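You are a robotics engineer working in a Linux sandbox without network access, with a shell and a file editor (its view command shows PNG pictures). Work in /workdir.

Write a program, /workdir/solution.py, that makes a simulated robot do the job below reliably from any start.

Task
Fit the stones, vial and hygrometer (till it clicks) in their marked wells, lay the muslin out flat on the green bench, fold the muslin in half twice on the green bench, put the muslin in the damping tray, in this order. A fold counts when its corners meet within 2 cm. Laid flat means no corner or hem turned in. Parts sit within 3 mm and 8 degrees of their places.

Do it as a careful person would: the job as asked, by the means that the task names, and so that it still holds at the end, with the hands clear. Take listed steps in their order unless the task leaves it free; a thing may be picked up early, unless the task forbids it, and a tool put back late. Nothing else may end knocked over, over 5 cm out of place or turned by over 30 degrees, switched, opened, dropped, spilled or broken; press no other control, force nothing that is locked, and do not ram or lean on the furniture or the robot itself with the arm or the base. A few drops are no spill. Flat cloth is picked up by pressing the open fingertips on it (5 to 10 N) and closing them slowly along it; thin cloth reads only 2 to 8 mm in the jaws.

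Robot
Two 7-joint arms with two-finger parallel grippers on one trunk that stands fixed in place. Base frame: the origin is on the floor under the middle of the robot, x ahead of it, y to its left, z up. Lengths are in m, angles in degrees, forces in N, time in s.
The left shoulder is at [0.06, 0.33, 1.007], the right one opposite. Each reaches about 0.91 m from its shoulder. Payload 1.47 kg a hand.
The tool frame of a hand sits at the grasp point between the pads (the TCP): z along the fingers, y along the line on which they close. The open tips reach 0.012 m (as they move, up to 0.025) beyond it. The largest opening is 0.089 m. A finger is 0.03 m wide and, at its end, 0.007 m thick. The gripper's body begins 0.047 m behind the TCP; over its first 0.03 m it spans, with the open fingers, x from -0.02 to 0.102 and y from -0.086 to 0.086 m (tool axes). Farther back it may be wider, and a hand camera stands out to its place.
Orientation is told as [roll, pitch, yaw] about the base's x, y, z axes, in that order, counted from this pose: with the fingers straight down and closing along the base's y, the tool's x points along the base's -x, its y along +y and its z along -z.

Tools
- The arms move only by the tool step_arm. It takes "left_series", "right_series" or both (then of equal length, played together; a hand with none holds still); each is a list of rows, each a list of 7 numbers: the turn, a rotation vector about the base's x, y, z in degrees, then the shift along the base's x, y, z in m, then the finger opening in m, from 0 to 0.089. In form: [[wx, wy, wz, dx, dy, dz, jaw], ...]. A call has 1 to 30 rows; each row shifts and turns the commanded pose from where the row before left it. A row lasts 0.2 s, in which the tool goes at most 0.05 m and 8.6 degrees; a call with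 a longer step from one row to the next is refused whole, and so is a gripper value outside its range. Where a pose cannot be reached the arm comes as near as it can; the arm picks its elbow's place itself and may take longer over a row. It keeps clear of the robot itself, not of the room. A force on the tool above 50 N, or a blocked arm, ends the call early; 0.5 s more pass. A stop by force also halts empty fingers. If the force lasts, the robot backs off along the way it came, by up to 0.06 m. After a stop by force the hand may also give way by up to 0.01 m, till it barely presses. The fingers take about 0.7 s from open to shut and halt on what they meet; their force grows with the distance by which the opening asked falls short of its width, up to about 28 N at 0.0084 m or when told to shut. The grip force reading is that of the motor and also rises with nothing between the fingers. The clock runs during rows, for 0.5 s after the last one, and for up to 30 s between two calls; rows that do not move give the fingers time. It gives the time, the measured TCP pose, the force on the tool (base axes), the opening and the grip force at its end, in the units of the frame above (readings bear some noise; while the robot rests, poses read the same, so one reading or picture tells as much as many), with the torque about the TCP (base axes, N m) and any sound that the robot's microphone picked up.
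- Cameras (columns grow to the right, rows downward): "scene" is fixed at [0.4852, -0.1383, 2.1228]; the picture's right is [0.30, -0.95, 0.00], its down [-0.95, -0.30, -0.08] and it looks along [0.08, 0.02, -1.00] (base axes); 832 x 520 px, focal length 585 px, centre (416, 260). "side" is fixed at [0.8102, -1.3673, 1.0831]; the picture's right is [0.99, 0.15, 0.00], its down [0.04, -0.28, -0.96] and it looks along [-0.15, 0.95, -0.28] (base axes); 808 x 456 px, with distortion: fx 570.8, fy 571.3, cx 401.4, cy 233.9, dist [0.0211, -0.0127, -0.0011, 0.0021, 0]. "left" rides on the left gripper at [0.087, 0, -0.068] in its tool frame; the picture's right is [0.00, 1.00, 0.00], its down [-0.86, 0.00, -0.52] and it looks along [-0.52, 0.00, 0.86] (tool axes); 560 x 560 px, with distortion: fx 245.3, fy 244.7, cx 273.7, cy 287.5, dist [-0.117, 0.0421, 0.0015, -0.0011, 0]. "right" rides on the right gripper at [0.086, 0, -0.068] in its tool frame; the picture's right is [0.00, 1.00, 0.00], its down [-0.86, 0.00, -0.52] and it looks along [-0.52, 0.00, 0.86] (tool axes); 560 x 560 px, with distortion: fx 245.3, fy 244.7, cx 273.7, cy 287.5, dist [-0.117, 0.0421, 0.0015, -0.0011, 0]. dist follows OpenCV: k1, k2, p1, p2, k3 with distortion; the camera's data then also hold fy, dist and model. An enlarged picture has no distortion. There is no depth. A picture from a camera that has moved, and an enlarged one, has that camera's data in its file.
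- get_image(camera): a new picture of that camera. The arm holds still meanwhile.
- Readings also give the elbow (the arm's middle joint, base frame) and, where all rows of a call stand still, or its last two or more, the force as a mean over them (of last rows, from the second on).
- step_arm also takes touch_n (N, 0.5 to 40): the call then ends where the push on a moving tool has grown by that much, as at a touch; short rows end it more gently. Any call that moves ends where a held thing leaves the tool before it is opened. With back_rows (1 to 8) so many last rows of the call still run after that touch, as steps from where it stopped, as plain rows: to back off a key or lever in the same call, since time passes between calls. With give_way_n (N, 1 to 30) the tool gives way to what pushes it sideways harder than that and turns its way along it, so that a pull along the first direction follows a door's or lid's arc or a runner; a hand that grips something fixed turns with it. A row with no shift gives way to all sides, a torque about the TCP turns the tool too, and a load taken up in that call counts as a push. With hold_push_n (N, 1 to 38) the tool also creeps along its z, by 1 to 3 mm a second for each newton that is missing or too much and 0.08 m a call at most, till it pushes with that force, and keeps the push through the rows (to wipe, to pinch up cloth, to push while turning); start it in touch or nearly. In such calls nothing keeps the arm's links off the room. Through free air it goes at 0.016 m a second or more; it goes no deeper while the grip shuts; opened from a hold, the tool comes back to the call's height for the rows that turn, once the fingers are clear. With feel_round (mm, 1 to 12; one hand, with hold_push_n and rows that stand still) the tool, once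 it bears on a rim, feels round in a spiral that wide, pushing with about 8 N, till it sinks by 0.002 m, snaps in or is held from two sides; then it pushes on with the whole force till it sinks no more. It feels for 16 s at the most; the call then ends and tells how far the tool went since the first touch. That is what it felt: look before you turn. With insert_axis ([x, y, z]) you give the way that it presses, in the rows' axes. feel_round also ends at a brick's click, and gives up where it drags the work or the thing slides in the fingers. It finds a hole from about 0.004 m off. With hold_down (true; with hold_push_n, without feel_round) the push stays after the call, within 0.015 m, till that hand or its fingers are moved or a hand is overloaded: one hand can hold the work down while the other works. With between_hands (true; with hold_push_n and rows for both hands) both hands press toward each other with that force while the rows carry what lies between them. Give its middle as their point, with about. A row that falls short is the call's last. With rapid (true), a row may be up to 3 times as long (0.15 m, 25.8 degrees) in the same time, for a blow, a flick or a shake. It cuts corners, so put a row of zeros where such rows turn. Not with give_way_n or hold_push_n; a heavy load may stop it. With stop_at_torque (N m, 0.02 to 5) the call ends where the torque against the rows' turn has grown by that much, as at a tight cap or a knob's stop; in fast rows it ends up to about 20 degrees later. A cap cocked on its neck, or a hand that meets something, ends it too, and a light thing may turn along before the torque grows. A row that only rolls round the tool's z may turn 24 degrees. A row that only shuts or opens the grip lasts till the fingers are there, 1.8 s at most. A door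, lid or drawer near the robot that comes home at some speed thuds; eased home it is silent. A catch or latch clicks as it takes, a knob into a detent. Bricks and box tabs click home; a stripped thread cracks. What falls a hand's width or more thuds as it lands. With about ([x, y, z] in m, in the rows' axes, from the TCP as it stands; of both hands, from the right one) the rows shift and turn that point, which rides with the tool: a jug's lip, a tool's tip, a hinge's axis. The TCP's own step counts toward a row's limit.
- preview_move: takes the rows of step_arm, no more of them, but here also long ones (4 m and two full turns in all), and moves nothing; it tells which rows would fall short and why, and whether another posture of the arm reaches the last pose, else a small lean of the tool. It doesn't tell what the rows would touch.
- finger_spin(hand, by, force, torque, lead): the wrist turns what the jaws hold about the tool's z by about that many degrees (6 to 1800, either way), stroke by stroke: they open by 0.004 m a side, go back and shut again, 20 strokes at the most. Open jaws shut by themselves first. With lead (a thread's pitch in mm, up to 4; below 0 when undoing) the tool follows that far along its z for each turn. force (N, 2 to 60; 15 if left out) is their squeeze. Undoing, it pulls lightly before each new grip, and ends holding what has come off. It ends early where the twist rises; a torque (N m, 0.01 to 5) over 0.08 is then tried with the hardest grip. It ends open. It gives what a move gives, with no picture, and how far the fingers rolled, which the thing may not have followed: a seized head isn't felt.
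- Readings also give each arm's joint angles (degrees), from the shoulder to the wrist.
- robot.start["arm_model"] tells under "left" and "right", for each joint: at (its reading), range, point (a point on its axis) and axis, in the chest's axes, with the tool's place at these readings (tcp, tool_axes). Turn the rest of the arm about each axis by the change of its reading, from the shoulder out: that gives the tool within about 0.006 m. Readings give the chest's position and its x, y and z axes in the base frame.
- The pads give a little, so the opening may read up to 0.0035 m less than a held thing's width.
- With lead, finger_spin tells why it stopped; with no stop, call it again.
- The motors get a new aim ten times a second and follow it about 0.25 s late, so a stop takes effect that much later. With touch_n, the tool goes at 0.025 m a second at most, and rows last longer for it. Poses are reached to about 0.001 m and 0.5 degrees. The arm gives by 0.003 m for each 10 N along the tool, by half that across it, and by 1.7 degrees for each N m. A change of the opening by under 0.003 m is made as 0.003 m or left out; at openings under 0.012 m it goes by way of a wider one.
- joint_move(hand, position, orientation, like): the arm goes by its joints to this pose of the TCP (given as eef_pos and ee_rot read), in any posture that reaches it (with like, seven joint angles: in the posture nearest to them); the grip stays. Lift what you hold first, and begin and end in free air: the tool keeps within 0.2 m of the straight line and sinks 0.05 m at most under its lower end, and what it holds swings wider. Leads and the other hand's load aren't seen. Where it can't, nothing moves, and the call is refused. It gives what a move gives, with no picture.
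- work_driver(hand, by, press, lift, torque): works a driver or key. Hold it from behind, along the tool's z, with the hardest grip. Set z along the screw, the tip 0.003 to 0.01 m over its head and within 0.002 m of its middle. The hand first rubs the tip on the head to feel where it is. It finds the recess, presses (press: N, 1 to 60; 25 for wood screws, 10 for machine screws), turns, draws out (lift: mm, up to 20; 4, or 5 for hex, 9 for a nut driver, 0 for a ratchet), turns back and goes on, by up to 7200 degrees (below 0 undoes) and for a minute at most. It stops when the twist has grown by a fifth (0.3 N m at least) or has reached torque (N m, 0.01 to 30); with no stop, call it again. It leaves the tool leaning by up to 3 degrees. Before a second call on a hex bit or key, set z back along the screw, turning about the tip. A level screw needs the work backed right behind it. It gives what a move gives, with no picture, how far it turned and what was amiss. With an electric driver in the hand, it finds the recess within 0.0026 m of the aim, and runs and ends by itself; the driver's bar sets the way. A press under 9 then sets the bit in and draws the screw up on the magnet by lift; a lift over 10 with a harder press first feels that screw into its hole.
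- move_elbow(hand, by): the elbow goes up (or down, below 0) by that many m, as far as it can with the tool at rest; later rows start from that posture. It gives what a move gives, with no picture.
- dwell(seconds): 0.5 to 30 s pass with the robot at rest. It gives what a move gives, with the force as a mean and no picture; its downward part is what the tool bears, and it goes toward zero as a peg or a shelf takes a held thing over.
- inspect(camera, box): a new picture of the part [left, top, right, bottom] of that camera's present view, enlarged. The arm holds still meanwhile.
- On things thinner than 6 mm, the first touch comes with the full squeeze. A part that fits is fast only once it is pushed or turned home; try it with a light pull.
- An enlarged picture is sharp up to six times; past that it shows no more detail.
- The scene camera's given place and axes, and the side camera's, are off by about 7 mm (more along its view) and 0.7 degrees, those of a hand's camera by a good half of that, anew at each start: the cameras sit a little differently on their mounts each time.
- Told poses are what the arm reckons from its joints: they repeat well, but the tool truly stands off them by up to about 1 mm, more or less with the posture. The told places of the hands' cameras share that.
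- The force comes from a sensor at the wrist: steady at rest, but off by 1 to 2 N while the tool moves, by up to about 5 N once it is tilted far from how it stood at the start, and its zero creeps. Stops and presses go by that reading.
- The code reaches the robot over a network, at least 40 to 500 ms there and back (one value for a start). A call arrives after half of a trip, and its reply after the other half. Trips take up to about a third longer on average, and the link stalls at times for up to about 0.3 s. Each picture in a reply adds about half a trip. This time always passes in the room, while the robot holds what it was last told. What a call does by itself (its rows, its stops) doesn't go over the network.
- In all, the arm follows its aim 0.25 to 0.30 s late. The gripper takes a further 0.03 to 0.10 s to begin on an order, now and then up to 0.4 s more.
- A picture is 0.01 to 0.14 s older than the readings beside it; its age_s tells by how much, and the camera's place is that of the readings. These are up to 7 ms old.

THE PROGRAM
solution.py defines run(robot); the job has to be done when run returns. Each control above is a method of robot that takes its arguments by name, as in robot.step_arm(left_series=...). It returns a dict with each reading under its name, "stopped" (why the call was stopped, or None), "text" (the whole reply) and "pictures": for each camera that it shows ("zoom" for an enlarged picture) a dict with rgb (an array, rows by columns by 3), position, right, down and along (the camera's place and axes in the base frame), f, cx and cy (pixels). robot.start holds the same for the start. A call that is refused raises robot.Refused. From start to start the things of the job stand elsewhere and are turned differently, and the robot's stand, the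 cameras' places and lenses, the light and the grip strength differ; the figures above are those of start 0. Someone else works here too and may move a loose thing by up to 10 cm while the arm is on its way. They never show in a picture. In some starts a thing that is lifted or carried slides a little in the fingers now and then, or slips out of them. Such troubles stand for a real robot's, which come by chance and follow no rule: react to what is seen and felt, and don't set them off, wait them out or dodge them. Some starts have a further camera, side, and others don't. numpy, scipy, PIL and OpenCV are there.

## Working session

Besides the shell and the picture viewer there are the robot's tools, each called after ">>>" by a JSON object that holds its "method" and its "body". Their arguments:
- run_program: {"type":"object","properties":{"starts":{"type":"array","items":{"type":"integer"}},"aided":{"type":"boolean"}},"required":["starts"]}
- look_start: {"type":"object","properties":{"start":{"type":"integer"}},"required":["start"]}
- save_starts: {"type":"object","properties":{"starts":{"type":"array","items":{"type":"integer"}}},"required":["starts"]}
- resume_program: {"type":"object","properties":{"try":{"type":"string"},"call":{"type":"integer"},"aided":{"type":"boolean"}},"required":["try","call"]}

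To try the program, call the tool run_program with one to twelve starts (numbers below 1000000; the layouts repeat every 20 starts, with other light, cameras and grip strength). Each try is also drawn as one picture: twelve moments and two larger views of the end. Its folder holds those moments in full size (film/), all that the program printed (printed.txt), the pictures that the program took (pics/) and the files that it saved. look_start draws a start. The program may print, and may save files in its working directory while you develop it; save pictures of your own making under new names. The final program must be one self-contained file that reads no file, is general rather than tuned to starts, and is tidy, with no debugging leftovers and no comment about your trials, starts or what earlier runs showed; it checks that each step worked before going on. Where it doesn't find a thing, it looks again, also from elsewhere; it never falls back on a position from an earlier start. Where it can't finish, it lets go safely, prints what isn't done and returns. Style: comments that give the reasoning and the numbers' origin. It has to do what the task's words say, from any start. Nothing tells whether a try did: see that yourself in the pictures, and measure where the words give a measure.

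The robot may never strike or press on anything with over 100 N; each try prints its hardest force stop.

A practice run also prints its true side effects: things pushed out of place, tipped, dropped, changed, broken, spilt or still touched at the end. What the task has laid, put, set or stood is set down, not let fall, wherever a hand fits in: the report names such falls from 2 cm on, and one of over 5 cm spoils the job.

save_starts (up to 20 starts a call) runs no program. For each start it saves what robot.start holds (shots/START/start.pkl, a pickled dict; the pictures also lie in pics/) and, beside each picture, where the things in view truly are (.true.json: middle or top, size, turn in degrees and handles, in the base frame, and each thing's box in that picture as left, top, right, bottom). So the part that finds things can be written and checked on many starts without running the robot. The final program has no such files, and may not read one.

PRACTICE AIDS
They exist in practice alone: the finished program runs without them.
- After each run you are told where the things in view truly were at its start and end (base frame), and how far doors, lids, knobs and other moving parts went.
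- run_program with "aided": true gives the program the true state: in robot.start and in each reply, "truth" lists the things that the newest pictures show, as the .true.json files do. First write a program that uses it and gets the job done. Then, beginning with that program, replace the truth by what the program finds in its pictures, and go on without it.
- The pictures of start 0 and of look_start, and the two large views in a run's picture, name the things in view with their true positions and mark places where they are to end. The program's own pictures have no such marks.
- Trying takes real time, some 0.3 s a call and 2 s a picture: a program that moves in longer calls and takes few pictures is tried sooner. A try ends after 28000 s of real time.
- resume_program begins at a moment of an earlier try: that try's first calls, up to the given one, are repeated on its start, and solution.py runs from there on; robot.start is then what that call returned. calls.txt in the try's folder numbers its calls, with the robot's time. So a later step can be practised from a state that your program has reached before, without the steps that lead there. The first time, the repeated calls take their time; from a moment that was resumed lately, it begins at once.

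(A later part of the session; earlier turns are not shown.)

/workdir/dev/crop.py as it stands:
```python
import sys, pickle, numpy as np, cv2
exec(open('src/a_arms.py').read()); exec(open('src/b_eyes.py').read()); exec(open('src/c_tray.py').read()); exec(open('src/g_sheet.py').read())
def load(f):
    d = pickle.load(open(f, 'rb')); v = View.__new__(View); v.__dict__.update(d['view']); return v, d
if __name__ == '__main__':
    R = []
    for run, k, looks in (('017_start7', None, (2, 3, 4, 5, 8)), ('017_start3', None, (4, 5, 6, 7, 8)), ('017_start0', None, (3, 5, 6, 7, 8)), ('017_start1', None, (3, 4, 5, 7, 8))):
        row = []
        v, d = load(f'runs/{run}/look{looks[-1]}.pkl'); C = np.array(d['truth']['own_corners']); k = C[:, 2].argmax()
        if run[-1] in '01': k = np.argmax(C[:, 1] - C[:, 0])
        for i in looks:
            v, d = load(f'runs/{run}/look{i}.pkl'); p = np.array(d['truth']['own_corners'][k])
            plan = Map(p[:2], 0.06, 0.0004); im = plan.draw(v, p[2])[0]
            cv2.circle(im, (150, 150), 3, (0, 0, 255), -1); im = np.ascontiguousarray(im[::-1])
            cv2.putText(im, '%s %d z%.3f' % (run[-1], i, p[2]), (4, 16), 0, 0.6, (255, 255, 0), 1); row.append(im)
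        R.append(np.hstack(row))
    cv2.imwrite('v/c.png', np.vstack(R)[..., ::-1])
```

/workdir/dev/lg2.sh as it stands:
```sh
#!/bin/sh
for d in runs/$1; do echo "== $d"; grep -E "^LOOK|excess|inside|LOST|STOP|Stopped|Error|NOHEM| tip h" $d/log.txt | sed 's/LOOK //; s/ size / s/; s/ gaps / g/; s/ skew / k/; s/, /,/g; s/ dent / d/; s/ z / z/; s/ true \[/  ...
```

```bash
cd /workdir; dev/lg2.sh '046_start34[6-9]'; dev/lg2.sh '046_start35*'
```

```text
== runs/046_start346
1  0.19 | 2 one 0.22 | 3 rough> 0.47 | 4 rough< 0.62 | 
5 hem< t390 a0.93 0.91 s[333,325,329,337] g[0,5,24,0] k[6,36,57,7] d10 z4 T[293,308,327,331,417,472]
6 wfl t408 a0.94 0.91 s[336,323,331,335] g[0,8,10,0] k[7,35,13,7] d11 z4 T[296,324,330,343,441,474]
7 wfr t425 a0.96 0.93 s[331,330,362,322] g[0,15,8,0] k[17,4,16,5] d11 z4 T[298,323,330,352,438,483]
8 wfl t444 a0.96 0.93 s[332,329,361,322] g[0,16,8,0] k[13,4,16,8] d11 z4 T[299,322,330,352,438,483]9 flip> 0.70 | 10 wnl wnr 0.70 | 
11 hem< t552 a1.01 0.98 s[335,331,362,352] g[2,11,6,2] k[1,14,6,5] d6 z11 T[322,328,342,354,466,486]  ^h6 b1.35 1.37 z12 in-0;  ^h75 b0.25 1.18 z4 in-2;  ^h-1 b1.44 1.40 z1 in-6;  ^h-3 b1.13 1.27 z1 in10;
12 Pnl Pnr Pfr Pfl t638 a1.01 0.99 s[333,334,356,354] g[0,3,4,0] k[4,1,2,2] d2 z12 T[331,332,350,352,482,484]
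13 T t659 a1.00 0.97 s[332,331,356,354] g[19,4,3,0] k[36,2,3,6] d5 z11 T[318,327,337,352,465,479]  ^h-1 b1.31 1.32 z2 in-5;
14 Pnr t684 a1.02 1.0 s[335,333,358,353] g[1,3,4,0] k[1,2,4,6] d2 z11 T[330,333,352,353,480,488]
15 T t704 a1.01 0.99 s[333,339,356,355] g[0,2,4,28] k[0,1,3,53] d18 z2 T[316,333,336,353,459,487]  ^h-1 b2.91 3.04 z0 in-28;
16 Pnl t728 a0.91 0.94 s[301,304,353,351] g[2,3,4,10] k[0,1,4,29] d2 z1 T[314,316,342,354,466,472]
17 T t748 a0.88 0.91 s[288,291,353,356] g[3,3,3,12] k[1,2,3,23] d2 z1 T[303,308,339,354,456,466]  ^h-0 b0.95 0.96 z-32 in-6;
18 Pnl t773 a0.86 0.86 s[282,285,353,357] g[3,2,3,3] k[3,0,3,4] d1 z1 T[290,293,347,353,452,457]
19 hem> t813 a1.00 0.97 s[340,323,358,353] g[7,8,1,37] k[4,19,9,90] d27 z2 T[274,316,334,349,404,489]20 flip< 0.75 | 21 wfl wfr 0.74 | 
22 hem> t921 a1.00 0.97 s[332,330,353,351] g[5,8,0,4] k[0,20,2,0] d3 z3 T[328,328,347,347,475,481]
23 wfr t939 a0.99 0.97 s[333,331,350,353] g[6,9,0,4] k[2,20,3,3] d4 z3 T[328,330,342,348,475,478]
24 hem< t978 a0.98 0.95 s[319,336,339,362] g[4,11,14,8] k[1,6,5,1] d13 z1 T[288,316,338,356,455,464]  ^h0 b1.25 1.29 z1 in-11;  ^h-2 b1.57 1.57 z1 in7;  ^h-3 b1.42 1.34 z1 in-16;  ^h-4 b1.23 1.26 z1 in13;
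25 Pnr Pfr Pfl Pnl t1062 a0.99 0.96 s[319,339,349,356] g[2,4,10,1] k[6,7,16,0] d2 z2 T[301,330,342,354,464,475]
26 fold1 t1104 a0.51 0.49 s[167,169,357,360] g[5,7,1,2] k[12,10,1,7] d2 z2 T[2,8,349,351,356,358]
   excess [[1.0,4.0],[4.0,7.0]]
27 fold2 t1149 a0.26 0.26 s[169,174,180,183] g[2,4,8,2] k[2,5,10,4] d1 z2 T[5,8,10,12,12,17]
   excess [[3.0,3.0],[8.0,6.0]]
28 tray t1192 a0.24 0.26 s[160,169,168,181] g[6,4,2,9] k[12,5,3,10] d2 z18 T[5,5,6,6,8,11]
   inside -0.006
   excess [[-5.0,-8.0],[4.0,5.0]]
== runs/046_start347
1  0.16 | 2 one 0.40 | 3 one 0.29 | 4 rough> 0.35 | 5  0.35 | 6 rough> 0.58 | 
7 hem< t424 a0.88 0.86 s[302,349,367,295] g[20,0,27,20] k[9,12,2,90] d29 z5 T[240,265,322,327,350,477]8 flip> 0.66 | 9 wnr wnl 0.66 | 
10 hem< t531 a0.92 0.9 s[348,299,332,342] g[0,1,23,17] k[4,23,90,8] d15 z7 T[305,308,324,333,434,463]
11 wfl t548 a0.92 0.9 s[348,297,330,347] g[1,0,18,18] k[2,24,90,8] d15 z5 T[308,311,324,333,439,463]
12 wfl t567 a0.94 0.91 s[315,336,322,358] g[0,1,27,11] k[5,2,90,9] d12 z5 T[298,319,320,326,438,455]
13 wnl t585 a0.94 0.91 s[315,338,322,358] g[0,1,27,7] k[4,1,90,1] d12 z5 T[298,318,320,331,442,454]
   NOHEM True False14 flip> 0.77 | 15 wnl wnr 0.77 | 16  0.78 | 
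17 hem< t718 a0.97 0.94 s[333,333,346,336] g[1,6,4,1] k[5,4,1,4] d4 z2 T[328,334,335,341,473,473]  ^h-2 b1.30 1.28 z1 in-3;  ^h0 b1.27 1.18 z1 in-6;  ^h-1 b1.18 1.23 z1 in-9;  ^h-3 b1.19 1.29 z1 in-12;
18 Pnl Pnr Pfr Pfl t804 a1.00 0.97 s[336,331,351,349] g[2,0,0,1] k[3,1,12,4] d3 z1 T[333,334,352,354,483,489]
19 fold1 t851 a0.52 0.5 s[179,178,343,337] g[9,7,1,2] k[14,9,2,2] d2 z1 T[5,10,332,337,338,343]
   excess [[3.0,12.0],[2.0,6.0]]
20 fold2 t873 a0.49 0.49 s[178,175,345,315] g[4,11,8,1] k[22,6,1,1] d7 z1 T[4,8,331,335,337,341]21  0.49 | 22  0.48 | 23  0.47 | 24  0.29 | 
   excess [[15.0,-2.0],[13.0,32.0]]25  0.29 | 26  0.29 | 27 one 0.34 | 28 rough< 0.55 | 29 hem< 0.66 | 
30 rough> t1163 a0.81 0.79 s[296,296,297,343] g[15,0,18,6] k[23,10,28,2] d10 z10 T[248,268,312,323,373,433]
   NOHEM False True
   NOHEM False False
31 hem> t1206 a0.86 0.83 s[298,320,313,337] g[15,1,4,6] k[31,6,12,3] d6 z8 T[263,277,327,329,387,450]
   NOHEM True False32 flip< 0.66 | 33 wfl wfr 0.69 | 
34 hem> t1309 a0.97 0.94 s[316,337,345,359] g[30,12,0,9] k[90,15,1,8] d19 z7 T[270,314,332,346,415,473]35 flip< 0.74 | 36 wfl wfr 0.74 | 
37 hem> t1414 a1.00 0.96 s[329,334,349,360] g[6,9,1,3] k[5,15,7,1] d3 z13 T[329,330,339,350,471,483]  ^h-2 b1.13 1.18 z1 in-4;  ^h7 b1.52 1.36 z10 in-5;  ^h1 b1.24 1.32 z4 in8;  ^h-2 b1.21 1.30 z1 in9;
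38 Pnl Pnr Pfr Pfl t1500 a1.00 0.97 s[327,337,352,355] g[3,3,4,1] k[0,1,10,3] d3 z10 T[331,334,344,349,475,485]
39 T t1520 a1.00 0.97 s[324,341,355,350] g[20,3,2,4] k[14,2,5,1] d11 z10 T[319,332,335,349,455,488]  ^h10 b2.01 1.83 z15 in-12;
40 Pnr t1545 a1.01 0.99 s[329,337,355,354] g[5,0,2,0] k[6,5,7,0] d2 z15 T[328,335,347,352,476,487]
41 T t1564 a1.00 0.97 s[325,340,354,351] g[22,2,1,4] k[20,1,7,3] d8 z10 T[318,331,336,349,455,487]  ^h10 b2.18 1.85 z14 in-5;
42 Pnr t1588 a1.02 0.99 s[330,335,356,356] g[6,0,2,0] k[1,1,5,1] d2 z14 T[332,335,346,354,479,488]
43 T t1607 a1.00 0.97 s[327,340,355,349] g[23,4,1,3] k[18,0,3,1] d17 z4 T[315,333,336,350,455,487]  ^h4 b1.73 1.67 z6 in-16;
44 Pnr t1632 a1.01 0.98 s[330,336,354,354] g[14,0,2,0] k[3,3,5,1] d7 z6 T[329,335,339,352,472,486]
   STOP 1645.3 stopped in row 3 (right hand): the held thing left the tool; the commanded pose is now the measured one
Stopped: the muslin would not lie flat. Not done: lay the muslin out flat; fold it twice; put it in the tray.
== runs/046_start348
1  0.18 | 2 one 0.35 | 3 rough> 0.40 | 4 rough< 0.68 | 
5 hem> t369 a0.97 0.95 s[336,322,348,346] g[7,10,0,4] k[2,15,2,4] d6 z5 T[321,329,337,344,465,477]  ^h-1 b1.46 1.48 z1 in-17;  ^h1 b1.12 1.17 z2 in-4;  ^h-2 b1.21 1.16 z1 in3;  ^h2 b1.33 1.30 z6 in-1;
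6 Pnr Pfr Pfl Pnl t453 a1.00 0.97 s[329,334,350,350] g[2,1,0,0] k[2,2,3,6] d2 z6 T[329,332,352,353,475,491]
7 fold1 t491 a0.52 0.5 s[179,177,337,342] g[3,0,6,4] k[0,2,7,2] d3 z2 T[7,9,327,334,335,342]
   excess [[2.0,6.0],[1.0,11.0]]
8 fold2 t546 a0.27 0.26 s[172,172,179,183] g[2,2,4,1] k[2,0,8,2] d1 z6 T[2,8,8,13,17,17]
   excess [[6.0,2.0],[7.0,6.0]]
9 tray t588 a0.25 0.26 s[162,174,169,177] g[8,3,5,5] k[12,2,2,2] d2 z13 T[2,5,8,9,10,11]
   inside 0.005
   excess [[-4.0,-7.0],[9.0,1.0]]
== runs/046_start349
1  0.20 | 2 one 0.29 | 3 rough< 0.26 | 4 rough< 0.64 | 
5 hem> t531 a0.99 0.96 s[326,337,351,353] g[10,4,3,15] k[4,1,4,16] d4 z16 T[311,326,335,350,451,484]  ^h7 b1.38 1.31 z11 in-4;  ^h-1 b1.17 1.25 z1 in-8;  ^h3 b1.38 1.45 z4 in-33;
6 Pnl Pnr Pfr Pfl t598 a1.01 0.98 s[330,337,353,350] g[1,1,1,3] k[7,3,5,2] d3 z11 T[328,333,344,355,475,486]
7 T t618 a1.01 0.98 s[332,335,356,353] g[0,1,0,25] k[6,2,3,42] d16 z5 T[322,332,336,348,459,488]  ^h2 b1.54 1.41 z6 in3;
8 Pnl t642 a1.01 0.98 s[333,335,353,354] g[0,1,0,9] k[4,2,4,8] d2 z6 T[331,333,344,349,473,488]
9 fold1 t684 a0.52 0.49 s[168,171,358,359] g[0,3,2,3] k[2,5,7,2] d2 z7 T[9,9,343,348,351,356]
   excess [[3.0,5.0],[5.0,6.0]]
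10 fold2 t735 a0.27 0.26 s[170,172,181,183] g[2,2,4,1] k[0,4,4,4] d1 z10 T[8,11,11,14,15,18]
   excess [[4.0,4.0],[7.0,7.0]]
11 tray t779 a0.25 0.26 s[159,169,171,183] g[4,3,4,3] k[1,10,1,0] d1 z17 T[7,9,10,11,13,15]
   inside 0.02
   excess [[-6.0,-6.0],[4.0,6.0]]
== runs/046_start350
1  0.17 | 2 one 0.19 | 3  0.18 | 4 one 0.24 | 5 rough> 0.52 | 6 rough< 0.55 | 7 rough> 0.46 | 8 rough< 0.42 | 9 one 0.27 | 10 rough< 0.53 | 11 rough< 0.70 | 
12 hem> t538 a0.91 0.88 s[318,329,323,333] g[5,7,0,12] k[5,9,4,26] d13 z7 T[287,310,316,329,426,451]13 flip< 0.66 | 14 wfr wfl 0.65 | 
15 hem> t631 a0.99 0.96 s[330,330,353,347] g[6,9,0,4] k[16,16,5,2] d5 z13 T[324,327,337,345,467,476]  ^h2 b1.27 1.28 z6 in-2;  ^h-1 b1.44 1.39 z1 in9;  ^h3 b1.44 1.42 z9 in2;  ^h-2 b1.27 1.23 z1 in-6;
16 Pnr Pfr Pfl Pnl t708 a0.98 0.95 s[328,331,347,351] g[2,9,0,2] k[9,12,2,1] d2 z9 T[328,328,337,350,469,481]
17 fold1 t747 a0.51 0.49 s[167,167,355,361] g[1,6,3,0] k[1,8,3,10] d2 z11 T[6,10,342,345,352,355]
   excess [[2.0,2.0],[1.0,8.0]]
18 fold2 t808 a0.26 0.26 s[169,169,180,181] g[2,3,4,3] k[1,0,2,4] d2 z7 T[5,11,12,13,13,22]
   excess [[4.0,4.0],[3.0,5.0]]
19 tray t846 a0.25 0.26 s[161,168,168,183] g[6,3,4,4] k[12,0,1,7] d2 z16 T[5,7,10,10,10,17]
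   inside 0.004
   excess [[-4.0,-9.0],[3.0,7.0]]
== runs/046_start351
1  0.22 | 2 one 0.36 | 3 rough< 0.71 | 
4 quart> t295 a0.97 0.94 s[337,320,347,353] g[27,13,16,8] k[14,19,33,3] d17 z21 T[284,304,319,320,390,474]5 flip< 0.71 | 6 wfr wfl 0.38 | 7 one 0.25 | 8 rough< 0.45 | 9 rough> 0.68 | 
10 quart< t478 a0.94 0.92 s[321,335,327,341] g[1,10,5,4] k[1,13,3,2] d4 z2 T[297,307,317,333,424,462]  ^h-1 b1.22 1.30 z1 in-6;  ^h7 b2.56 2.42 z3 in-11;  ^h-3 b1.02 1.09 z1 in49;
11 Pnr Pfr Pfl Pnl t537 a0.92 0.89 s[331,321,330,330] g[0,12,5,3] k[2,18,1,1] d6 z4 T[283,298,308,331,427,436]
12 quart> t578 a0.92 0.89 s[331,326,324,336] g[19,7,13,6] k[5,9,19,10] d9 z2 T[291,294,294,298,364,463]13 flip< 0.65 | 14 wfr wfl 0.62 | 
15 hem> t670 a0.92 0.9 s[323,327,333,327] g[2,4,0,18] k[2,9,21,17] d4 z9 T[297,297,303,329,417,449]
   NOHEM True False16 flip< 0.68 | 17 wfr wfl 0.68 | 18  0.69 | 
19 hem> t788 a0.85 0.81 s[305,305,336,330] g[16,13,18,32] k[8,9,38,90] d23 z9 T[249,278,297,310,359,440]
   NOHEM True False
   NOHEM False True
   NOHEM False False
   NOHEM False False
20 hem> t825 a0.82 0.79 s[271,353,382,290] g[53,15,45,7] k[90,90,90,2] d33 z10 T[186,212,285,292,308,378]
   NOHEM False True
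21 hem< t863 a0.97 0.93 s[320,338,340,351] g[15,0,30,0] k[30,6,90,3] d9 z1 T[303,307,312,337,415,473]
22 wfl t879 a0.97 0.94 s[320,336,343,351] g[15,0,30,0] k[16,5,90,2] d10 z1 T[301,306,321,333,416,472]
23 wnr t895 a0.98 0.94 s[328,336,339,354] g[15,0,28,0] k[36,10,90,2] d6 z1 T[304,305,322,338,424,471]24 flip> 0.73 | 25 wnl wnr 0.74 | 
26 hem< t990 a1.00 0.96 s[329,335,344,362] g[0,7,7,13] k[5,5,6,20] d15 z7 T[308,327,339,349,449,486]
27 wnl t1005 a1.00 0.96 s[330,335,358,346] g[1,9,6,13] k[4,6,3,7] d12 z7 T[310,329,338,348,454,484]  ^h-2 b1.24 1.27 z1 in-6;  ^h4 b1.65 1.61 z7 in-50;
28 Pnr Pfr Pfl Pnl t1064 a0.99 0.97 s[325,335,350,353] g[0,4,4,14] k[4,0,0,32] d5 z7 T[317,324,342,347,458,483]
29 hem> t1101 a1.00 0.98 s[330,333,349,357] g[0,8,0,12] k[2,8,7,24] d2 z9 T[324,332,342,346,462,488]
30 wnl t1117 a0.99 0.96 s[325,328,356,355] g[2,9,0,10] k[2,8,3,22] d3 z9 T[324,332,341,343,464,483]
31 wfr t1131 a1.00 0.96 s[328,328,356,353] g[2,5,0,10] k[3,6,4,23] d3 z8 T[324,334,342,345,466,484]32 flip< 0.75 | 
Stopped: the muslin would not lie flat. Not done: lay the muslin out flat; fold it twice; put it in the tray.
```

```bash
cd /workdir; for d in runs/046*; do echo $d; awk '/LOOK .* fold1/{f=1} /one t|tray t/{f=0} f' $d/log.txt | grep "widths\|LOOK\|STOP\|shift\|lag\|TEXT" | cut -c1-110; done
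```

```text
runs/046_start340
LOOK 38 fold1 t1268 a0.51 0.52 size [170, 166, 357, 356] gaps [2, 4, 0, 3] skew [2, 3, 9, 4] dent 2 z 18 true 
   shift right [1. 0.] 0.85
   widths [0.0015] [[0.448, 0.092]] [178]
LOOK 39 fold2 t1290 a0.49 0.48 size [169, 166, 355, 328] gaps [0, 12, 7, 1] skew [1, 4, 9, 4] dent 7 z 18 true
   shift right [1. 0.] 0.88
   STOP 1300.8 stopped in row 8 (right hand): the held thing left the tool; the commanded pose is now the meas
   widths [0.0] [[0.439, 0.095]] [177]
LOOK 40  t1312 a0.49 0.48 size [171, 168, 357, 327] gaps [0, 15, 6, 2] skew [1, 3, 8, 6] dent 9 z 18 true [1, 
   shift right [1. 0.] 0.86
   lag 1327.3 [[-0.003, -0.005, -0.007]]
   widths [0.0036] [[0.438, 0.101]] [175]
   lag 1328.9 [[-0.003, -0.006, -0.007]]
   widths [0.0024] [[0.528, 0.093]] [175]
   lag 1364.7 [[-0.002, -0.005, -0.007], [0.001, 0.0, -0.0]]
   lag 1367.6 [[-0.002, -0.006, -0.007], [0.001, 0.0, 0.001]]
   lag 1373.7 [[-0.003, -0.006, -0.005], [0.0, -0.001, 0.001]]
   lag 1375.2 [[-0.003, -0.005, -0.007], [0.001, 0.0, 0.0]]
   lag 1380.3 [[0.001, -0.001, 0.001], [-0.003, -0.006, -0.006]]
LOOK 41  t1380 a0.29 0.29 size [161, 182, 215, 184] gaps [14, 21, 19, 7] skew [8, 90, 1, 29] dent 21 z 17 true
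   lag 1382.3 [[0.0, -0.0, 0.001], [-0.003, -0.005, -0.006]]
LOOK 42  t1382 a0.29 0.29 size [159, 183, 216, 183] gaps [13, 22, 19, 8] skew [7, 90, 1, 26] dent 21 z 17 true
   lag 1387.4 [[0.0, -0.0, 0.001], [-0.004, -0.006, -0.006]]
   shift left [-2.  0.] 0.99
   widths [0.002] [[0.583, 0.177]] [186]
   lag 1414.6 [[0.001, 0.0, 0.0], [-0.004, -0.007, -0.006]]
runs/046_start341
runs/046_start342
LOOK 8 fold1 t530 a0.52 0.49 size [178, 178, 339, 343] gaps [6, 8, 2, 4] skew [4, 11, 1, 0] dent 2 z 1 true [4
   shift right [0. 0.] 0.95
   widths [0.0024] [[0.43, 0.089]] [179]
   widths [0.0041] [[0.53, 0.087]] [179]
LOOK 9 fold2 t589 a0.27 0.26 size [170, 179, 184, 179] gaps [2, 7, 8, 3] skew [1, 23, 19, 0] dent 1 z 4 true [
   shift right [-4. -1.] 0.99
   widths [0.0027] [[0.431, 0.021]] [143]
runs/046_start343
runs/046_start344
LOOK 12 fold1 t811 a0.52 0.49 size [169, 168, 354, 359] gaps [1, 1, 3, 0] skew [0, 1, 1, 1] dent 2 z 5 true [3
   shift right [0. 0.] 1.0
   STOP 822.6 stopped in row 1 (right hand): the held thing left the tool; the commanded pose is now the measu
   widths [0.0] [[0.425, 0.027]] [180]
LOOK 13 fold2 t833 a0.52 0.49 size [169, 169, 353, 359] gaps [1, 1, 3, 0] skew [3, 0, 0, 3] dent 1 z 5 true [3
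   shift right [1. 0.] 0.99
   widths [0.0015] [[0.426, 0.028]] [180]
LOOK 14  t860 a0.48 0.47 size [172, 170, 356, 312] gaps [1, 16, 12, 0] skew [1, 3, 2, 1] dent 9 z 5 true [1, 5
   shift right [1. 0.] 0.99
   STOP 870.5 stopped in row 9 (right hand): the held thing left the tool; the commanded pose is now the measu
   widths [0.0024] [[0.42, 0.036]] [178]
   widths [0.0068] [[0.512, 0.033]] [178]
LOOK 15  t912 a0.29 0.28 size [176, 171, 190, 203] gaps [6, 7, 24, 7] skew [4, 27, 1, 3] dent 6 z 6 true [15, 
LOOK 16  t914 a0.29 0.28 size [176, 172, 190, 203] gaps [6, 8, 24, 7] skew [4, 30, 1, 3] dent 6 z 6 true [15, 
   shift left [1. 1.] 0.99
   widths [0.0015] [[0.57, 0.115]] [84]
LOOK 22 fold1 t1168 a0.52 0.49 size [169, 168, 354, 362] gaps [0, 3, 2, 0] skew [3, 5, 0, 2] dent 3 z 5 true [
   shift right [1. 0.] 0.99
   widths [0.0024] [[0.427, 0.027]] [180]
   widths [0.0071] [[0.517, 0.027]] [180]
LOOK 23 fold2 t1214 a0.46 0.44 size [169, 169, 311, 325] gaps [4, 0, 0, 4] skew [2, 1, 2, 0] dent 3 z 5 true [
   shift right [2. 0.] 0.96
   widths [0.0041] [[0.401, 0.024]] [180]
   widths [0.0044] [[0.491, 0.023]] [180]
LOOK 24  t1286 a0.27 0.26 size [183, 166, 183, 183] gaps [2, 5, 8, 1] skew [3, 3, 15, 0] dent 4 z 8 true [7, 8
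LOOK 25  t1288 a0.27 0.26 size [183, 166, 183, 182] gaps [1, 4, 8, 1] skew [1, 3, 15, 1] dent 3 z 8 true [7, 8
   shift left [0. 1.] 0.98
   widths [0.0032] [[0.537, 0.099]] [137]
runs/046_start345
LOOK 7 fold1 t547 a0.52 0.49 size [178, 179, 337, 345] gaps [0, 2, 9, 6] skew [3, 6, 14, 7] dent 2 z 4 true [7
   shift right [-2.  0.] 0.94
   widths [0.0023] [[0.43, 0.102]] [181]
   widths [0.011] [[0.53, 0.104]] [181]
LOOK 8 fold2 t597 a0.46 0.45 size [178, 180, 317, 292] gaps [11, 0, 4, 14] skew [1, 7, 31, 8] dent 7 z 4 true 
   shift right [0. 0.] 0.89
   widths [0.0027] [[0.402, 0.099]] [184]
   widths [0.0057] [[0.503, 0.106]] [184]
LOOK 9  t658 a0.28 0.27 size [168, 190, 181, 190] gaps [0, 0, 15, 9] skew [1, 1, 24, 13] dent 8 z 6 true [10, 
LOOK 10  t660 a0.28 0.27 size [168, 189, 181, 191] gaps [1, 0, 15, 9] skew [1, 0, 26, 15] dent 7 z 6 true [10,
   shift left [-2. -1.] 0.98
   widths [0.0011] [[0.535, 0.161]] [126]
LOOK 11  t686 a0.28 0.27 size [168, 185, 182, 190] gaps [1, 0, 13, 9] skew [1, 3, 11, 9] dent 8 z 6 true [9, 1
   shift left [-7. -1.] 0.98
   widths [0.0042] [[0.416, 0.056]] [182]
runs/046_start346
LOOK 26 fold1 t1104 a0.51 0.49 size [167, 169, 357, 360] gaps [5, 7, 1, 2] skew [12, 10, 1, 7] dent 2 z 2 true
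   shift right [0. 0.] 0.85
   widths [0.0023] [[0.444, 0.14]] [179]
   widths [0.0036] [[0.534, 0.139]] [179]
LOOK 27 fold2 t1149 a0.26 0.26 size [169, 174, 180, 183] gaps [2, 4, 8, 2] skew [2, 5, 10, 4] dent 1 z 2 true 
   shift right [-2.  0.] 0.99
   widths [0.0029] [[0.441, 0.081]] [137]
runs/046_start347
LOOK 19 fold1 t851 a0.52 0.5 size [179, 178, 343, 337] gaps [9, 7, 1, 2] skew [14, 9, 2, 2] dent 2 z 1 true [5
   shift right [-2.  0.] 0.99
   widths [0.0016] [[0.428, 0.098]] [179]
LOOK 20 fold2 t873 a0.49 0.49 size [178, 175, 345, 315] gaps [4, 11, 8, 1] skew [22, 6, 1, 1] dent 7 z 1 true 
   shift right [-1.  0.] 0.98
   widths [0.002] [[0.427, 0.101]] [178]
LOOK 21  t896 a0.49 0.48 size [178, 175, 345, 311] gaps [3, 13, 7, 1] skew [20, 7, 3, 3] dent 7 z 1 true [3, 8
   shift right [-2.  0.] 0.98
   widths [0.0104] [[0.424, 0.107]] [176]
LOOK 22  t918 a0.48 0.48 size [180, 175, 344, 303] gaps [3, 14, 10, 1] skew [22, 8, 0, 1] dent 8 z 1 true [2, 
   shift right [-1.  0.] 0.99
   widths [0.01] [[0.42, 0.11]] [176]
LOOK 23  t940 a0.47 0.46 size [180, 177, 340, 289] gaps [3, 15, 15, 1] skew [24, 7, 1, 2] dent 11 z 1 true [3,
   shift right [-1.  0.] 0.99
   widths [0.0028] [[0.417, 0.104]] [178]
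   widths [0.0028] [[0.516, 0.101]] [178]
LOOK 24  t993 a0.29 0.28 size [181, 178, 175, 209] gaps [11, 4, 13, 4] skew [20, 10, 0, 6] dent 4 z 3 true [9,
LOOK 25  t995 a0.29 0.28 size [181, 178, 174, 209] gaps [11, 3, 13, 4] skew [21, 10, 2, 6] dent 5 z 3 true [9,
   shift left [0. 0.] 0.99
   widths [0.0] [[0.568, 0.192]] [89]
LOOK 26  t1018 a0.29 0.29 size [183, 178, 174, 210] gaps [11, 3, 14, 5] skew [25, 10, 1, 7] dent 5 z 1 true [9
   shift left [0. 3.] 0.98
   widths [0.0088] [[0.578, 0.079]] [179]
runs/046_start348
LOOK 7 fold1 t491 a0.52 0.5 size [179, 177, 337, 342] gaps [3, 0, 6, 4] skew [0, 2, 7, 2] dent 3 z 2 true [7, 
   shift right [0. 0.] 0.93
   widths [0.0036] [[0.431, 0.093]] [181]
   widths [0.0036] [[0.531, 0.095]] [181]
LOOK 8 fold2 t546 a0.27 0.26 size [172, 172, 179, 183] gaps [2, 2, 4, 1] skew [2, 0, 8, 2] dent 1 z 6 true [2,
   shift right [-4. -1.] 0.98
   widths [0.0044] [[0.426, 0.025]] [141]
runs/046_start349
LOOK 9 fold1 t684 a0.52 0.49 size [168, 171, 358, 359] gaps [0, 3, 2, 3] skew [2, 5, 7, 2] dent 2 z 7 true [9,
   shift right [0. 0.] 0.85
   widths [0.0036] [[0.428, 0.151]] [180]
   widths [0.0031] [[0.519, 0.151]] [180]
LOOK 10 fold2 t735 a0.27 0.26 size [170, 172, 181, 183] gaps [2, 2, 4, 1] skew [0, 4, 4, 4] dent 1 z 10 true [
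   shift right [-3.  1.] 0.99
   widths [0.0039] [[0.432, 0.09]] [140]
runs/046_start350
LOOK 17 fold1 t747 a0.51 0.49 size [167, 167, 355, 361] gaps [1, 6, 3, 0] skew [1, 8, 3, 10] dent 2 z 11 true 
   shift right [0. 0.] 1.0
   widths [0.0023] [[0.429, 0.037]] [181]
   widths [0.0034] [[0.518, 0.038]] [181]
LOOK 18 fold2 t808 a0.26 0.26 size [169, 169, 180, 181] gaps [2, 3, 4, 3] skew [1, 0, 2, 4] dent 2 z 7 true [5
   shift right [-2.  0.] 0.99
   widths [0.0046] [[0.429, -0.022]] [139]
runs/046_start351
```

```bash
cd /workdir; awk '/^band/{exit} 1' runs/046_start344/log.txt | cut -c1-200; cat src/f_fit.py src/d_parts.py
```

```text
fingers left [-2.7 -3.   5.2] 0.26
fingers right [-1.4  2.6  9.6] 0.23
   spot 1.08
   spot 1.2
   fit 270 0.99 0.12
   spot 1.02
   fit 270 1.0 0.09
   spot 1.1
   fit 268 1.0 0.12
   spot 0.74
   fit 182 1.0 0.1
mount 4 [-1.   1.8  7.6] [-0.26  0.16 -0.08] 0.18 [ 0.3967 -0.5314] 351.3
layout 4
   fit 270 1.0 0.15
   seen stone [-0.0554 -0.1101] 0.3 -0.6
   seen stone [-0.0552 -0.042 ] 0.5 -0.4
   seen stone [-0.0552  0.0258] 0.6 -0.4
   near [([-0.7, -0.2], 0.2, -0.2)]
stone gripped t 49.7 w 0.032
   near [([0.5, 0.3], 2.3, 0.1)]
stone over t 52.9 w 0.032
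   fit 162 0.99 0.07
   fit 145 0.99 0.11
   well moved [ 0.1 -0.3]
stone touch 0.7462 [-0.2  0.4] t 61.4 w 0.032
   lever [-0.008 -0.011] [0.2 0.4 0.3]
stone touch 0.7367 [-0.4 -0.7] t 69.1 w 0.032
   lever [0.035 0.036] [0.1 0.2 0.4]
stone top 0.0000 t 76.7 w 0.0
   fit 259 0.98 0.16
   seen stone [-0.0548 -0.11  ] 0.5 -0.6
   seen stone [-0.0549 -0.0419] 0.5 -0.5
   seen stone [-0.0969  0.1314] 1.1 -1.3
   near [([-1.0, -0.1], 0.2, -0.2)]
stone gripped t 90.3 w 0.032
   near [([-0.5, 0.8], 1.1, -0.1)]
stone over t 94.0 w 0.032
   fit 160 0.99 0.08
   fit 145 0.99 0.1
   well moved [ 0.6 -0.2]
stone touch 0.7368 [-0.   0.4] t 105.1 w 0.032
   lever [0.02  0.003] [0.2 0.  0.7]
stone top -0.0002 t 113.1 w 0.0
   fit 245 0.98 0.18
   seen stone [-0.0547 -0.11  ] 0.4 -0.5
   seen stone [-0.0968  0.1314] 1.3 -1.3
   seen stone [-0.053   0.1309] 0.7 -0.6
   near [([-1.2, -0.2], 0.2, -0.2)]
stone gripped t 127.1 w 0.032
   near [([-0.2, 0.7], 0.7, -0.0)]
stone over t 131.3 w 0.032
   fit 169 0.97 0.14
   fit 160 0.96 0.1
   well moved [ 0.5 -0.5]
stone touch 0.7375 [-0.7 -0.3] t 142.3 w 0.032
   lever [ 0.085 -0.027] [ 0.6 -0.2  0.4]
stone top 0.0000 t 150.0 w 0.0
   fit 228 1.0 0.17
   seen vial [0.0551 0.0004] 0.2 0.2
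   seen vial [0.071  0.0938] 4.9 2.5
   near [([-1.2, 0.4], 0.1, 0.1)]
vial gripped t 164.4 w 0.026
   near [([-0.6, 1.0], 0.3, 0.1)]
vial over t 167.8 w 0.026
   fit 122 0.99 0.1
   fit 115 0.96 0.09
   well moved [ 0.3 -0.4]
vial touch 0.7374 [-0.3  0.7] t 178.9 w 0.026
   lever [0.02  0.003] [0.3 0.1 0.4]
vial top -0.0001 t 187.1 w 0.0
   fit 209 0.96 0.21
   seen hygrometer [ 0.0558 -0.1007] 0.5 0.0
   near [([0.0, -0.8], 0.1, 0.0)]
hygrometer gripped t 201.4 w 0.0449
   near [([-0.1, 0.7], 0.1, 0.0)]
   STOP 205.2 stopped in row 8 (right hand): the held thing left the tool; the commanded pose is now the measured one
LOST hygrometer
RETRY hygrometer
   fit 210 0.96 0.23
   seen hygrometer [0.0729 0.0169] 0.6 0.0
   near [([1.3, -1.6], 0.1, 0.0)]
hygrometer gripped t 219.8 w 0.0449
   near [([-1.0, 0.6], 0.1, 0.0)]
   STOP 222.9 stopped in row 4 (right hand): the held thing left the tool; the commanded pose is now the measured one
LOST hygrometer
RETRY hygrometer
   fit 196 0.95 0.23
   seen hygrometer [0.0901 0.121 ] 0.9 0.0
   near [([0.5, 0.8], 0.5, 0.0)]
   STOP 239.1 stopped in row 2 (right hand): the held thing left the tool; the commanded pose is now the measured one
hygrometer gripped t 239.1 w 0.034
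RETRY hygrometer
   fit 194 0.96 0.16
   seen hygrometer [0.0909 0.1266] 0.9 0.0
   near [([0.5, 2.2], 0.6, 0.0)]
   STOP 255.1 stopped in row 2 (right hand): the held thing left the tool; the commanded pose is now the measured one
hygrometer gripped t 255.1 w 0.034
RETRY hygrometer
   fit 190 0.96 0.18
   seen hygrometer [0.091  0.1269] 1.3 0.0
   near [([0.5, 2.3], 0.5, 0.0)]
   STOP 273.0 stopped in row 2 (right hand): the held thing left the tool; the commanded pose is now the measured one
hygrometer gripped t 273.0 w 0.0299
RETRY hygrometer
   fit 193 0.96 0.22
   seen hygrometer [0.0914 0.1306] 0.7 0.0
   near [([1.4, 2.3], 0.3, 0.0)]
hygrometer gripped t 289.2 w 0.032
RETRY hygrometer
   fit 197 0.93 0.2
   seen hygrometer [0.0912 0.1326] 0.3 0.0
   near [([1.3, 1.9], 0.1, 0.0)]
hygrometer gripped t 305.0 w 0.0435
   near [([0.1, 0.3], 0.1, 0.0)]
hygrometer over t 307.7 w 0.0435
   fit 143 0.75 0.23
RETRY hygrometer
   fit 214 0.96 0.19
   seen hygrometer [-0.002   0.0272] 0.3 0.0
   near [([-0.8, -1.4], 0.1, 0.0)]
hygrometer gripped t 331.0 w 0.0444
   near [([-0.3, 0.7], 0.0, 0.0)]
hygrometer over t 334.4 w 0.0444
   fit 145 0.77 0.29
   fit 140 0.71 0.2
   well moved [-0.7 -0.4]
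hygrometer touch 0.7469 [-0.   0.2] t 341.8 w 0.0444
   lever [0.027 0.024] [0.6 0.2 0.4]
hygrometer touch 0.7472 [ 0.4 -0.8] t 347.9 w 0.0444
   lever [0.071 0.001] [0.6 0.  0.4]
hygrometer touch 0.7385 [-1.7 -0.1] t 354.5 w 0.0444
   lever [-0.055 -0.039] [-0.1 -0.2  1.4]
hygrometer top 0.0011 t 362.0 w 0.0
   TEXT ['heard: snap']
push 18 True
   fit 196 0.96 0.21


class Fitter:
    """Puts the parts in their wells with the right hand. The fingers close across the row of
    wells, where no neighbour is in their way. A well's floor is level with the bay's."""

    def __init__(self, place):
        self.place, self.arms, self.eyes = place, place.arms, place.eyes

    def move(self, goals, **options):
        return self.arms.go({'right': goals}, **options)

    def tell(self, tag, part):  #DEV
        print(part.name, tag, 't', self.arms.reply['time'], 'w', self.arms.width('right'))  #DEV

    def holds(self, part):
        return self.arms.width('right') > part.diameter - 0.008 > self.arms.cmd['right'].jaw

    def find(self, part, well):
        """Where the next such part stands. One in or by this well comes first; earlier wells are done."""
        for view in self.place.tray_views():
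            tray = self.place.tray
            for view in (self.eyes.zoom('right', at_height(tray.centre, BAY_Z), 0.19), view):
                found = []
                for floor in (BAY_Z, BENCH_Z):
                    for xy, misfit, bias in part.sightings(view, tray.centre, 0.3, floor):
                        on_bench = tray.floor_at(xy) == BENCH_Z
                        if floor == BAY_Z: print('   seen', part.name, np.round(tray.frame @ (xy - tray.centre), 4), round(misfit * 1e3, 1), round(bias * 1e3, 1))  #DEV
                        done = any(length(xy - tray.well(k)) < 0.012 for k in range(well))
                        near = depth_in(self.place.bench, xy) > 0 and depth_in(tray.outline(), xy) > -0.13
                        if misfit < 0.004 and on_bench == (floor == BENCH_Z) and near and not done:
                            found.append(xy)
                if found:
                    return min(found, key=lambda xy: length(xy - tray.well(well)))
        raise Failed(f'no upright {part.name} was found')

    def close_look(self, part, xy, floor, limit):
        """The part's place from an enlarged picture, if it stands within the limit of xy."""
        view = self.eyes.zoom('right', at_height(xy, floor + np.mean(part.band[1:])), 0.045)
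        seen = part.sightings(view, xy, 0.055, floor)
        print('   near', [((((s[0] - xy) @ toward(self.arms.cmd['right'].yaw + np.array([0, 90])).T) * 1e3).round(1).tolist(), round(float(s[1]) * 1e3, 1), round(float(s[2]) * 1e3, 1)) for s in seen][:2])  #DEV
        return next((s[0] for s in seen if s[1] < 0.004 and length(s[0] - xy) < limit), None)

    def hover(self, part, xy, floor, well):
        jaw = part.diameter + 0.018
        yaw = self.arms.wrist_yaw('right', [xy, self.place.tray.well(well)], self.place.tray.yaw)
        pose = Pose([*xy, max(floor + part.height + 0.012 + tip_length(jaw), 0.8)], yaw, jaw=jaw)
        self.move([pose.but(z=np.clip(self.arms.cmd['right'].z, pose.z, 0.88)), pose])

    def grip(self, part, xy, floor):
        """Lowers the open fingers round the part and shuts them. Returns whether they hold it."""
        self.arms.settle('right', xy)
        pose = self.arms.cmd['right'].but(z=floor + part.grip + tip_length(part.diameter))
        if self.move(pose, step=0.005, touch_n=4):
            return False
        self.move(pose.but(jaw=part.diameter + 0.004))
        self.move(pose.but(jaw=part.diameter - 0.012), rest=1)
        self.tell('gripped', part)  #DEV
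        return self.holds(part)

    def pick(self, part, xy, well):
        """Grips the part. Returns the middle of its foot in the tool's axes, or None if it has gone."""
        arms, floor = self.arms, self.place.tray.floor_at(xy)
        self.hover(part, xy, floor, well)
        xy = self.close_look(part, xy, floor, 0.015)
        if xy is None or not self.grip(part, xy, floor):
            return None
        # The part and later the well are seen from the same side and distance, so that what is
        # left of the camera's error is the same for both.
        xy = self.close_look(part, arms.pose('right').xy, floor, 0.006)
        return None if xy is None else (at_height(xy, floor) - arms.pose('right').p) @ arms.axes('right')

    def carry(self, xy, foot):
        """Takes the part over xy, low enough that it would stay upright if it slipped."""
        over = self.arms.cmd['right'].but(z=RIM_Z + 0.008 + foot[2])
        return self.move(over, step=0.02) or self.move(over.but(xy=xy), step=0.03)

    def insert(self, part, well, foot):
        """Lowers the held part into the well. Returns whether it sank in."""
        arms, place = self.arms, self.place
        for _ in range(3):
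            target = place.tray.well(well)
            if self.carry(target, foot) or not self.holds(part):
                print('LOST', part.name)  #DEV
                return False
            self.tell('over', part)  #DEV
            place.track_tray(self.eyes.look('right'))
            if length(place.tray.well(well) - target) < 0.005:
                break
        over = STRIP_Z + 0.002 + foot[2]
        if self.move(arms.cmd['right'].but(z=over + 0.002), step=0.005, touch_n=4):
            return False
        place.tray = place.tray.fitted(self.eyes.look('right')) or place.tray
        print('   well moved', ((place.tray.well(well) - target) * 1e3).round(1))  #DEV
        # The well has 0.5 mm of play, and the aim is good to about 1 mm. Each miss makes the places
        # round it less likely. A part that is pressed hard on the rim or dragged over it tips
        # between the pads, so it is lowered slowly and lifted again for each new try.
        places = Map(place.tray.well(well), 0.003, 0.0001).places.reshape(-1, 2)
        chance = np.exp(-(length(places - place.tray.well(well)) / 0.0014) ** 2)
        for _ in range(20):
            self.move(arms.cmd['right'].but(z=over))
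            arms.settle('right', places[np.argmax(chance)], foot)
            m0, f0 = np.array(arms.reply['right_moment']), arms.force('right')  #DEV
            if not arms.touch_down('right', over - 0.005, force=2.5, step=0.0005):
                arms.touch_down('right', BAY_Z - 0.004 + foot[2], force=4, step=0.002)
            touched = arms.point('right', foot)
            F = toward(arms.cmd['right'].yaw + np.array([0, 90])).T  #DEV
            self.tell('touch %.4f %s' % (touched[2], ((touched[:2] - place.tray.well(well)) @ F * 1e3).round(1)), part)  #DEV
            print('   lever', (left_of(np.array(arms.reply['right_moment'] - m0)[:2]) @ F).round(3), (arms.force('right') - f0).round(1))  #DEV
            if not self.holds(part) or touched[2] > STRIP_Z + 0.0015:
                return False
            # A part that has slid down in the fingers meets the floor early, but still below the rim.
            if touched[2] < STRIP_Z - 0.0035:
                return True
            chance *= 1 - 0.8 * np.exp(-(length(places - touched[:2]) / 0.0008) ** 2)
        return False

    def put_back(self, part, xy, foot):
        """A part that has shifted in the fingers rights itself when it is stood in the bay again."""
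        if self.holds(part) and not self.carry(xy, foot):
            self.arms.touch_down('right', BAY_Z - 0.01 + foot[2], force=3, step=0.003)

    def let_go(self, part):
        pose = self.arms.pose('right').but(jaw=part.diameter + 0.014)
        self.move(pose, rest=2)
        self.move(pose.but(z=max(pose.z, STRIP_Z + part.height + 0.035)), step=0.02)

    def press_home(self, part, well):
        """Presses on the part with the shut fingertips; their height tells whether it is seated."""
        arms = self.arms
        seated = BAY_Z + part.height + tip_length(0)
        pose = arms.cmd['right'].but(xy=self.place.tray.well(well), z=seated + 0.02, jaw=0)
        self.move([pose.but(z=max(pose.z, arms.cmd['right'].z)), pose], rest=2)
        arms.touch_down('right', seated - 0.006, force=4, step=0.002)
        self.tell('top %.4f' % (arms.pose('right').z - seated), part)  #DEV
        home = abs(arms.pose('right').z - seated) < 0.003
        if home and part is HYGROMETER:
            for push in (18, 25, 32):
                if 'snap' not in arms.heard:
                    arms.play({'right': [arms.cmd['right']] * 6}, hold_push_n=push)
                    print('push', push, 'snap' in arms.heard)  #DEV
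            home = 'snap' in arms.heard
        self.move(pose)
        return home

    def fit(self, part, well):
        place = self.place
        for _ in range(8):
            self.arms.heard = ''
            xy = self.find(part, well)
            foot = self.pick(part, xy, well) if length(xy - place.tray.well(well)) > 0.003 else None
            if length(xy - place.tray.well(well)) <= 0.003 or foot is not None and self.insert(part, well, foot):
                self.let_go(part)
                if self.press_home(part, well):
                    return
                # It lies askew on the well's rim, and is taken out again.
                self.hover(part, place.tray.well(well), STRIP_Z, well)
                self.grip(part, place.tray.well(well), BAY_Z + 0.005)
                foot = np.array([0, 0, part.grip + tip_length(part.diameter) + 0.003])
            if foot is not None:
                self.put_back(part, place.tray.xy([0, 0.03]), foot)
            self.let_go(part)
            print('RETRY', part.name)  #DEV
        raise Failed(f'the {part.name} would not go into its well')

    def run(self):
        for well, part in enumerate((STONE, STONE, STONE, VIAL, HYGROMETER)):
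            self.fit(part, well)


# ---------------------------------------------------------------- stones, vial and hygrometer

class Part:
    """A round part. It is found by a coloured cylinder: the stone itself, the vial's cap, the
    hygrometer's brass case. `band` is that cylinder's radius and its lower and upper height.
    The fingertips go down to `grip` above its foot."""

    def __init__(self, name, diameter, height, grip, band, colour, arc=180):
        self.name, self.diameter, self.height, self.grip = name, diameter, height, grip
        self.band, self.colour, self.arc = band, colour, arc

    def sightings(self, view, centre, half, floor):
        """Each blob of the part's colour as (place, misfit), taken to stand upright on the floor."""
        radius, low, high = self.band
        plan = Map(centre, half, half / 250)
        warm, yellow, shown = plan.tints(view, floor + high, shade=1.7)
        coloured = (self.colour(warm, yellow) & shown).astype(np.uint8)
        shrink = (view.at[2] - floor - high) / (view.at[2] - floor - low)
        found = []
        for outline in plan.outlines(cv2.morphologyEx(coloured, cv2.MORPH_CLOSE, np.ones((5, 5), np.uint8))):
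            if not 0.3 < area(hull(outline)) / (np.pi * radius ** 2) < 4:
                continue
            ways = toward(heading(view.at[:2] - outline.mean(0)) + np.linspace(-self.arc, self.arc, 37))
            reach = (outline @ ways.T).max(0)

            def misfit(x):
                foot = view.cast([*x[:2], floor + low], floor + high)
                bleed = x[2] * (self.arc == 180)       # only a whole outline tells how far the colour bleeds
                return np.maximum(ways @ x[:2] + radius, ways @ foot + radius * shrink) + bleed - reach

            fit = optimize.least_squares(misfit, [*outline.mean(0), 0], loss='soft_l1', f_scale=0.0005, x_scale=1e-3)
            found.append((fit.x[:2], np.percentile(abs(fit.fun), 80) + max(abs(fit.x[2]) - 0.001, 0), fit.x[2]))
        return found


# The colour limits lie halfway between the tray's tints and the part's. The hygrometer's thin far
# rim fades in bright light and the pads mirror its sides, so only the arc facing the camera is used.
STONE = Part('stone', 0.032, 0.024, 0.013, (0.0155, 0, 0.024), lambda w, y: (w > 0.42) & (w > y + 0.2))
VIAL = Part('vial', 0.026, 0.074, 0.034, (0.0095, 0.06, 0.074), lambda w, y: y < -0.3)
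HYGROMETER = Part('hygrometer', 0.046, 0.022, 0.011, (0.0225, 0, 0.022),
                  lambda w, y: (y > 0.15) & (w > 0.15) & (w < y + 0.25), arc=60)
```

```bash
cd /workdir; cat dev/pk.py; python dev/pk.py 046/340:38 046/340:39 046/344:13 046/344:14 046/347:19 046/347:20 046/344:23 046/345:8
```

```text
exec(open('dev/crop.py').read().split("if __name__")[0])
# pk.py run/start:look,look ... : packets, enlarged, with true corners numbered
T=[]
for a in sys.argv[1:]:
    run,looks=a.split(':')
    for i in looks.split(','):
        v,d=load(f'runs/{run.replace("/","_start")}/look{i}.pkl'); s=Sheet(d['outline'])
        half=0.125 if s.open<0.35 else 0.2
        plan=Map(s.centre,half,half/240); z=CLOTH_Z+0.008*('tray' in d['tag']); im=plan.draw(v,z)[0]
        im=np.clip((im.astype(float)-60)*1.5,0,255).astype(np.uint8)
        C=np.array(d['truth'].get('own_corners',[[0,0,0]]))
        for k,q in enumerate(C): cv2.circle(im,tuple(map(int,plan.cells(v.cast(q,z)))),3,[(0,0,255),(255,0,0),(255,0,255),(0,0,0)][k],-1)
        im=np.ascontiguousarray(im[::-1]); cv2.putText(im,'%s:%s %s'%(run[4:],i,d['tag']),(4,16),0,0.55,(255,255,0),1); T.append(cv2.resize(im,(480,480)))
        print(a,i,((C-[*C[:,:2].mean(0),0.73])*1e3).round().astype(int).tolist())
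T+=[T[0]*0]*(-len(T)%4)
cv2.imwrite('v/m.png',np.vstack([np.hstack(T[i:i+4]) for i in range(0,len(T),4)])[...,::-1])
046/340:38 38 [[0, -183, 3], [-6, -167, 18], [2, 177, 6], [3, 174, 6]]
046/340:39 39 [[-4, -181, 3], [-8, -165, 18], [5, 174, 5], [7, 172, 5]]
046/344:13 13 [[-1, 178, 1], [-1, 175, 5], [2, -177, 3], [-1, -176, 2]]
046/344:14 14 [[3, 175, 1], [4, 172, 5], [-3, -174, 3], [-4, -174, 2]]
046/347:19 19 [[2, 171, 1], [2, -166, 1], [-6, -172, 1], [1, 166, 1]]
046/347:20 20 [[3, 170, 1], [0, -165, 1], [-6, -171, 1], [3, 166, 1]]
046/344:23 23 [[0, -152, 5], [-1, -149, 1], [0, 159, 1], [1, 143, 5]]
046/345:8 8 [[-10, 150, 1], [4, -139, 4], [5, -138, 4], [0, 127, 3]]
```

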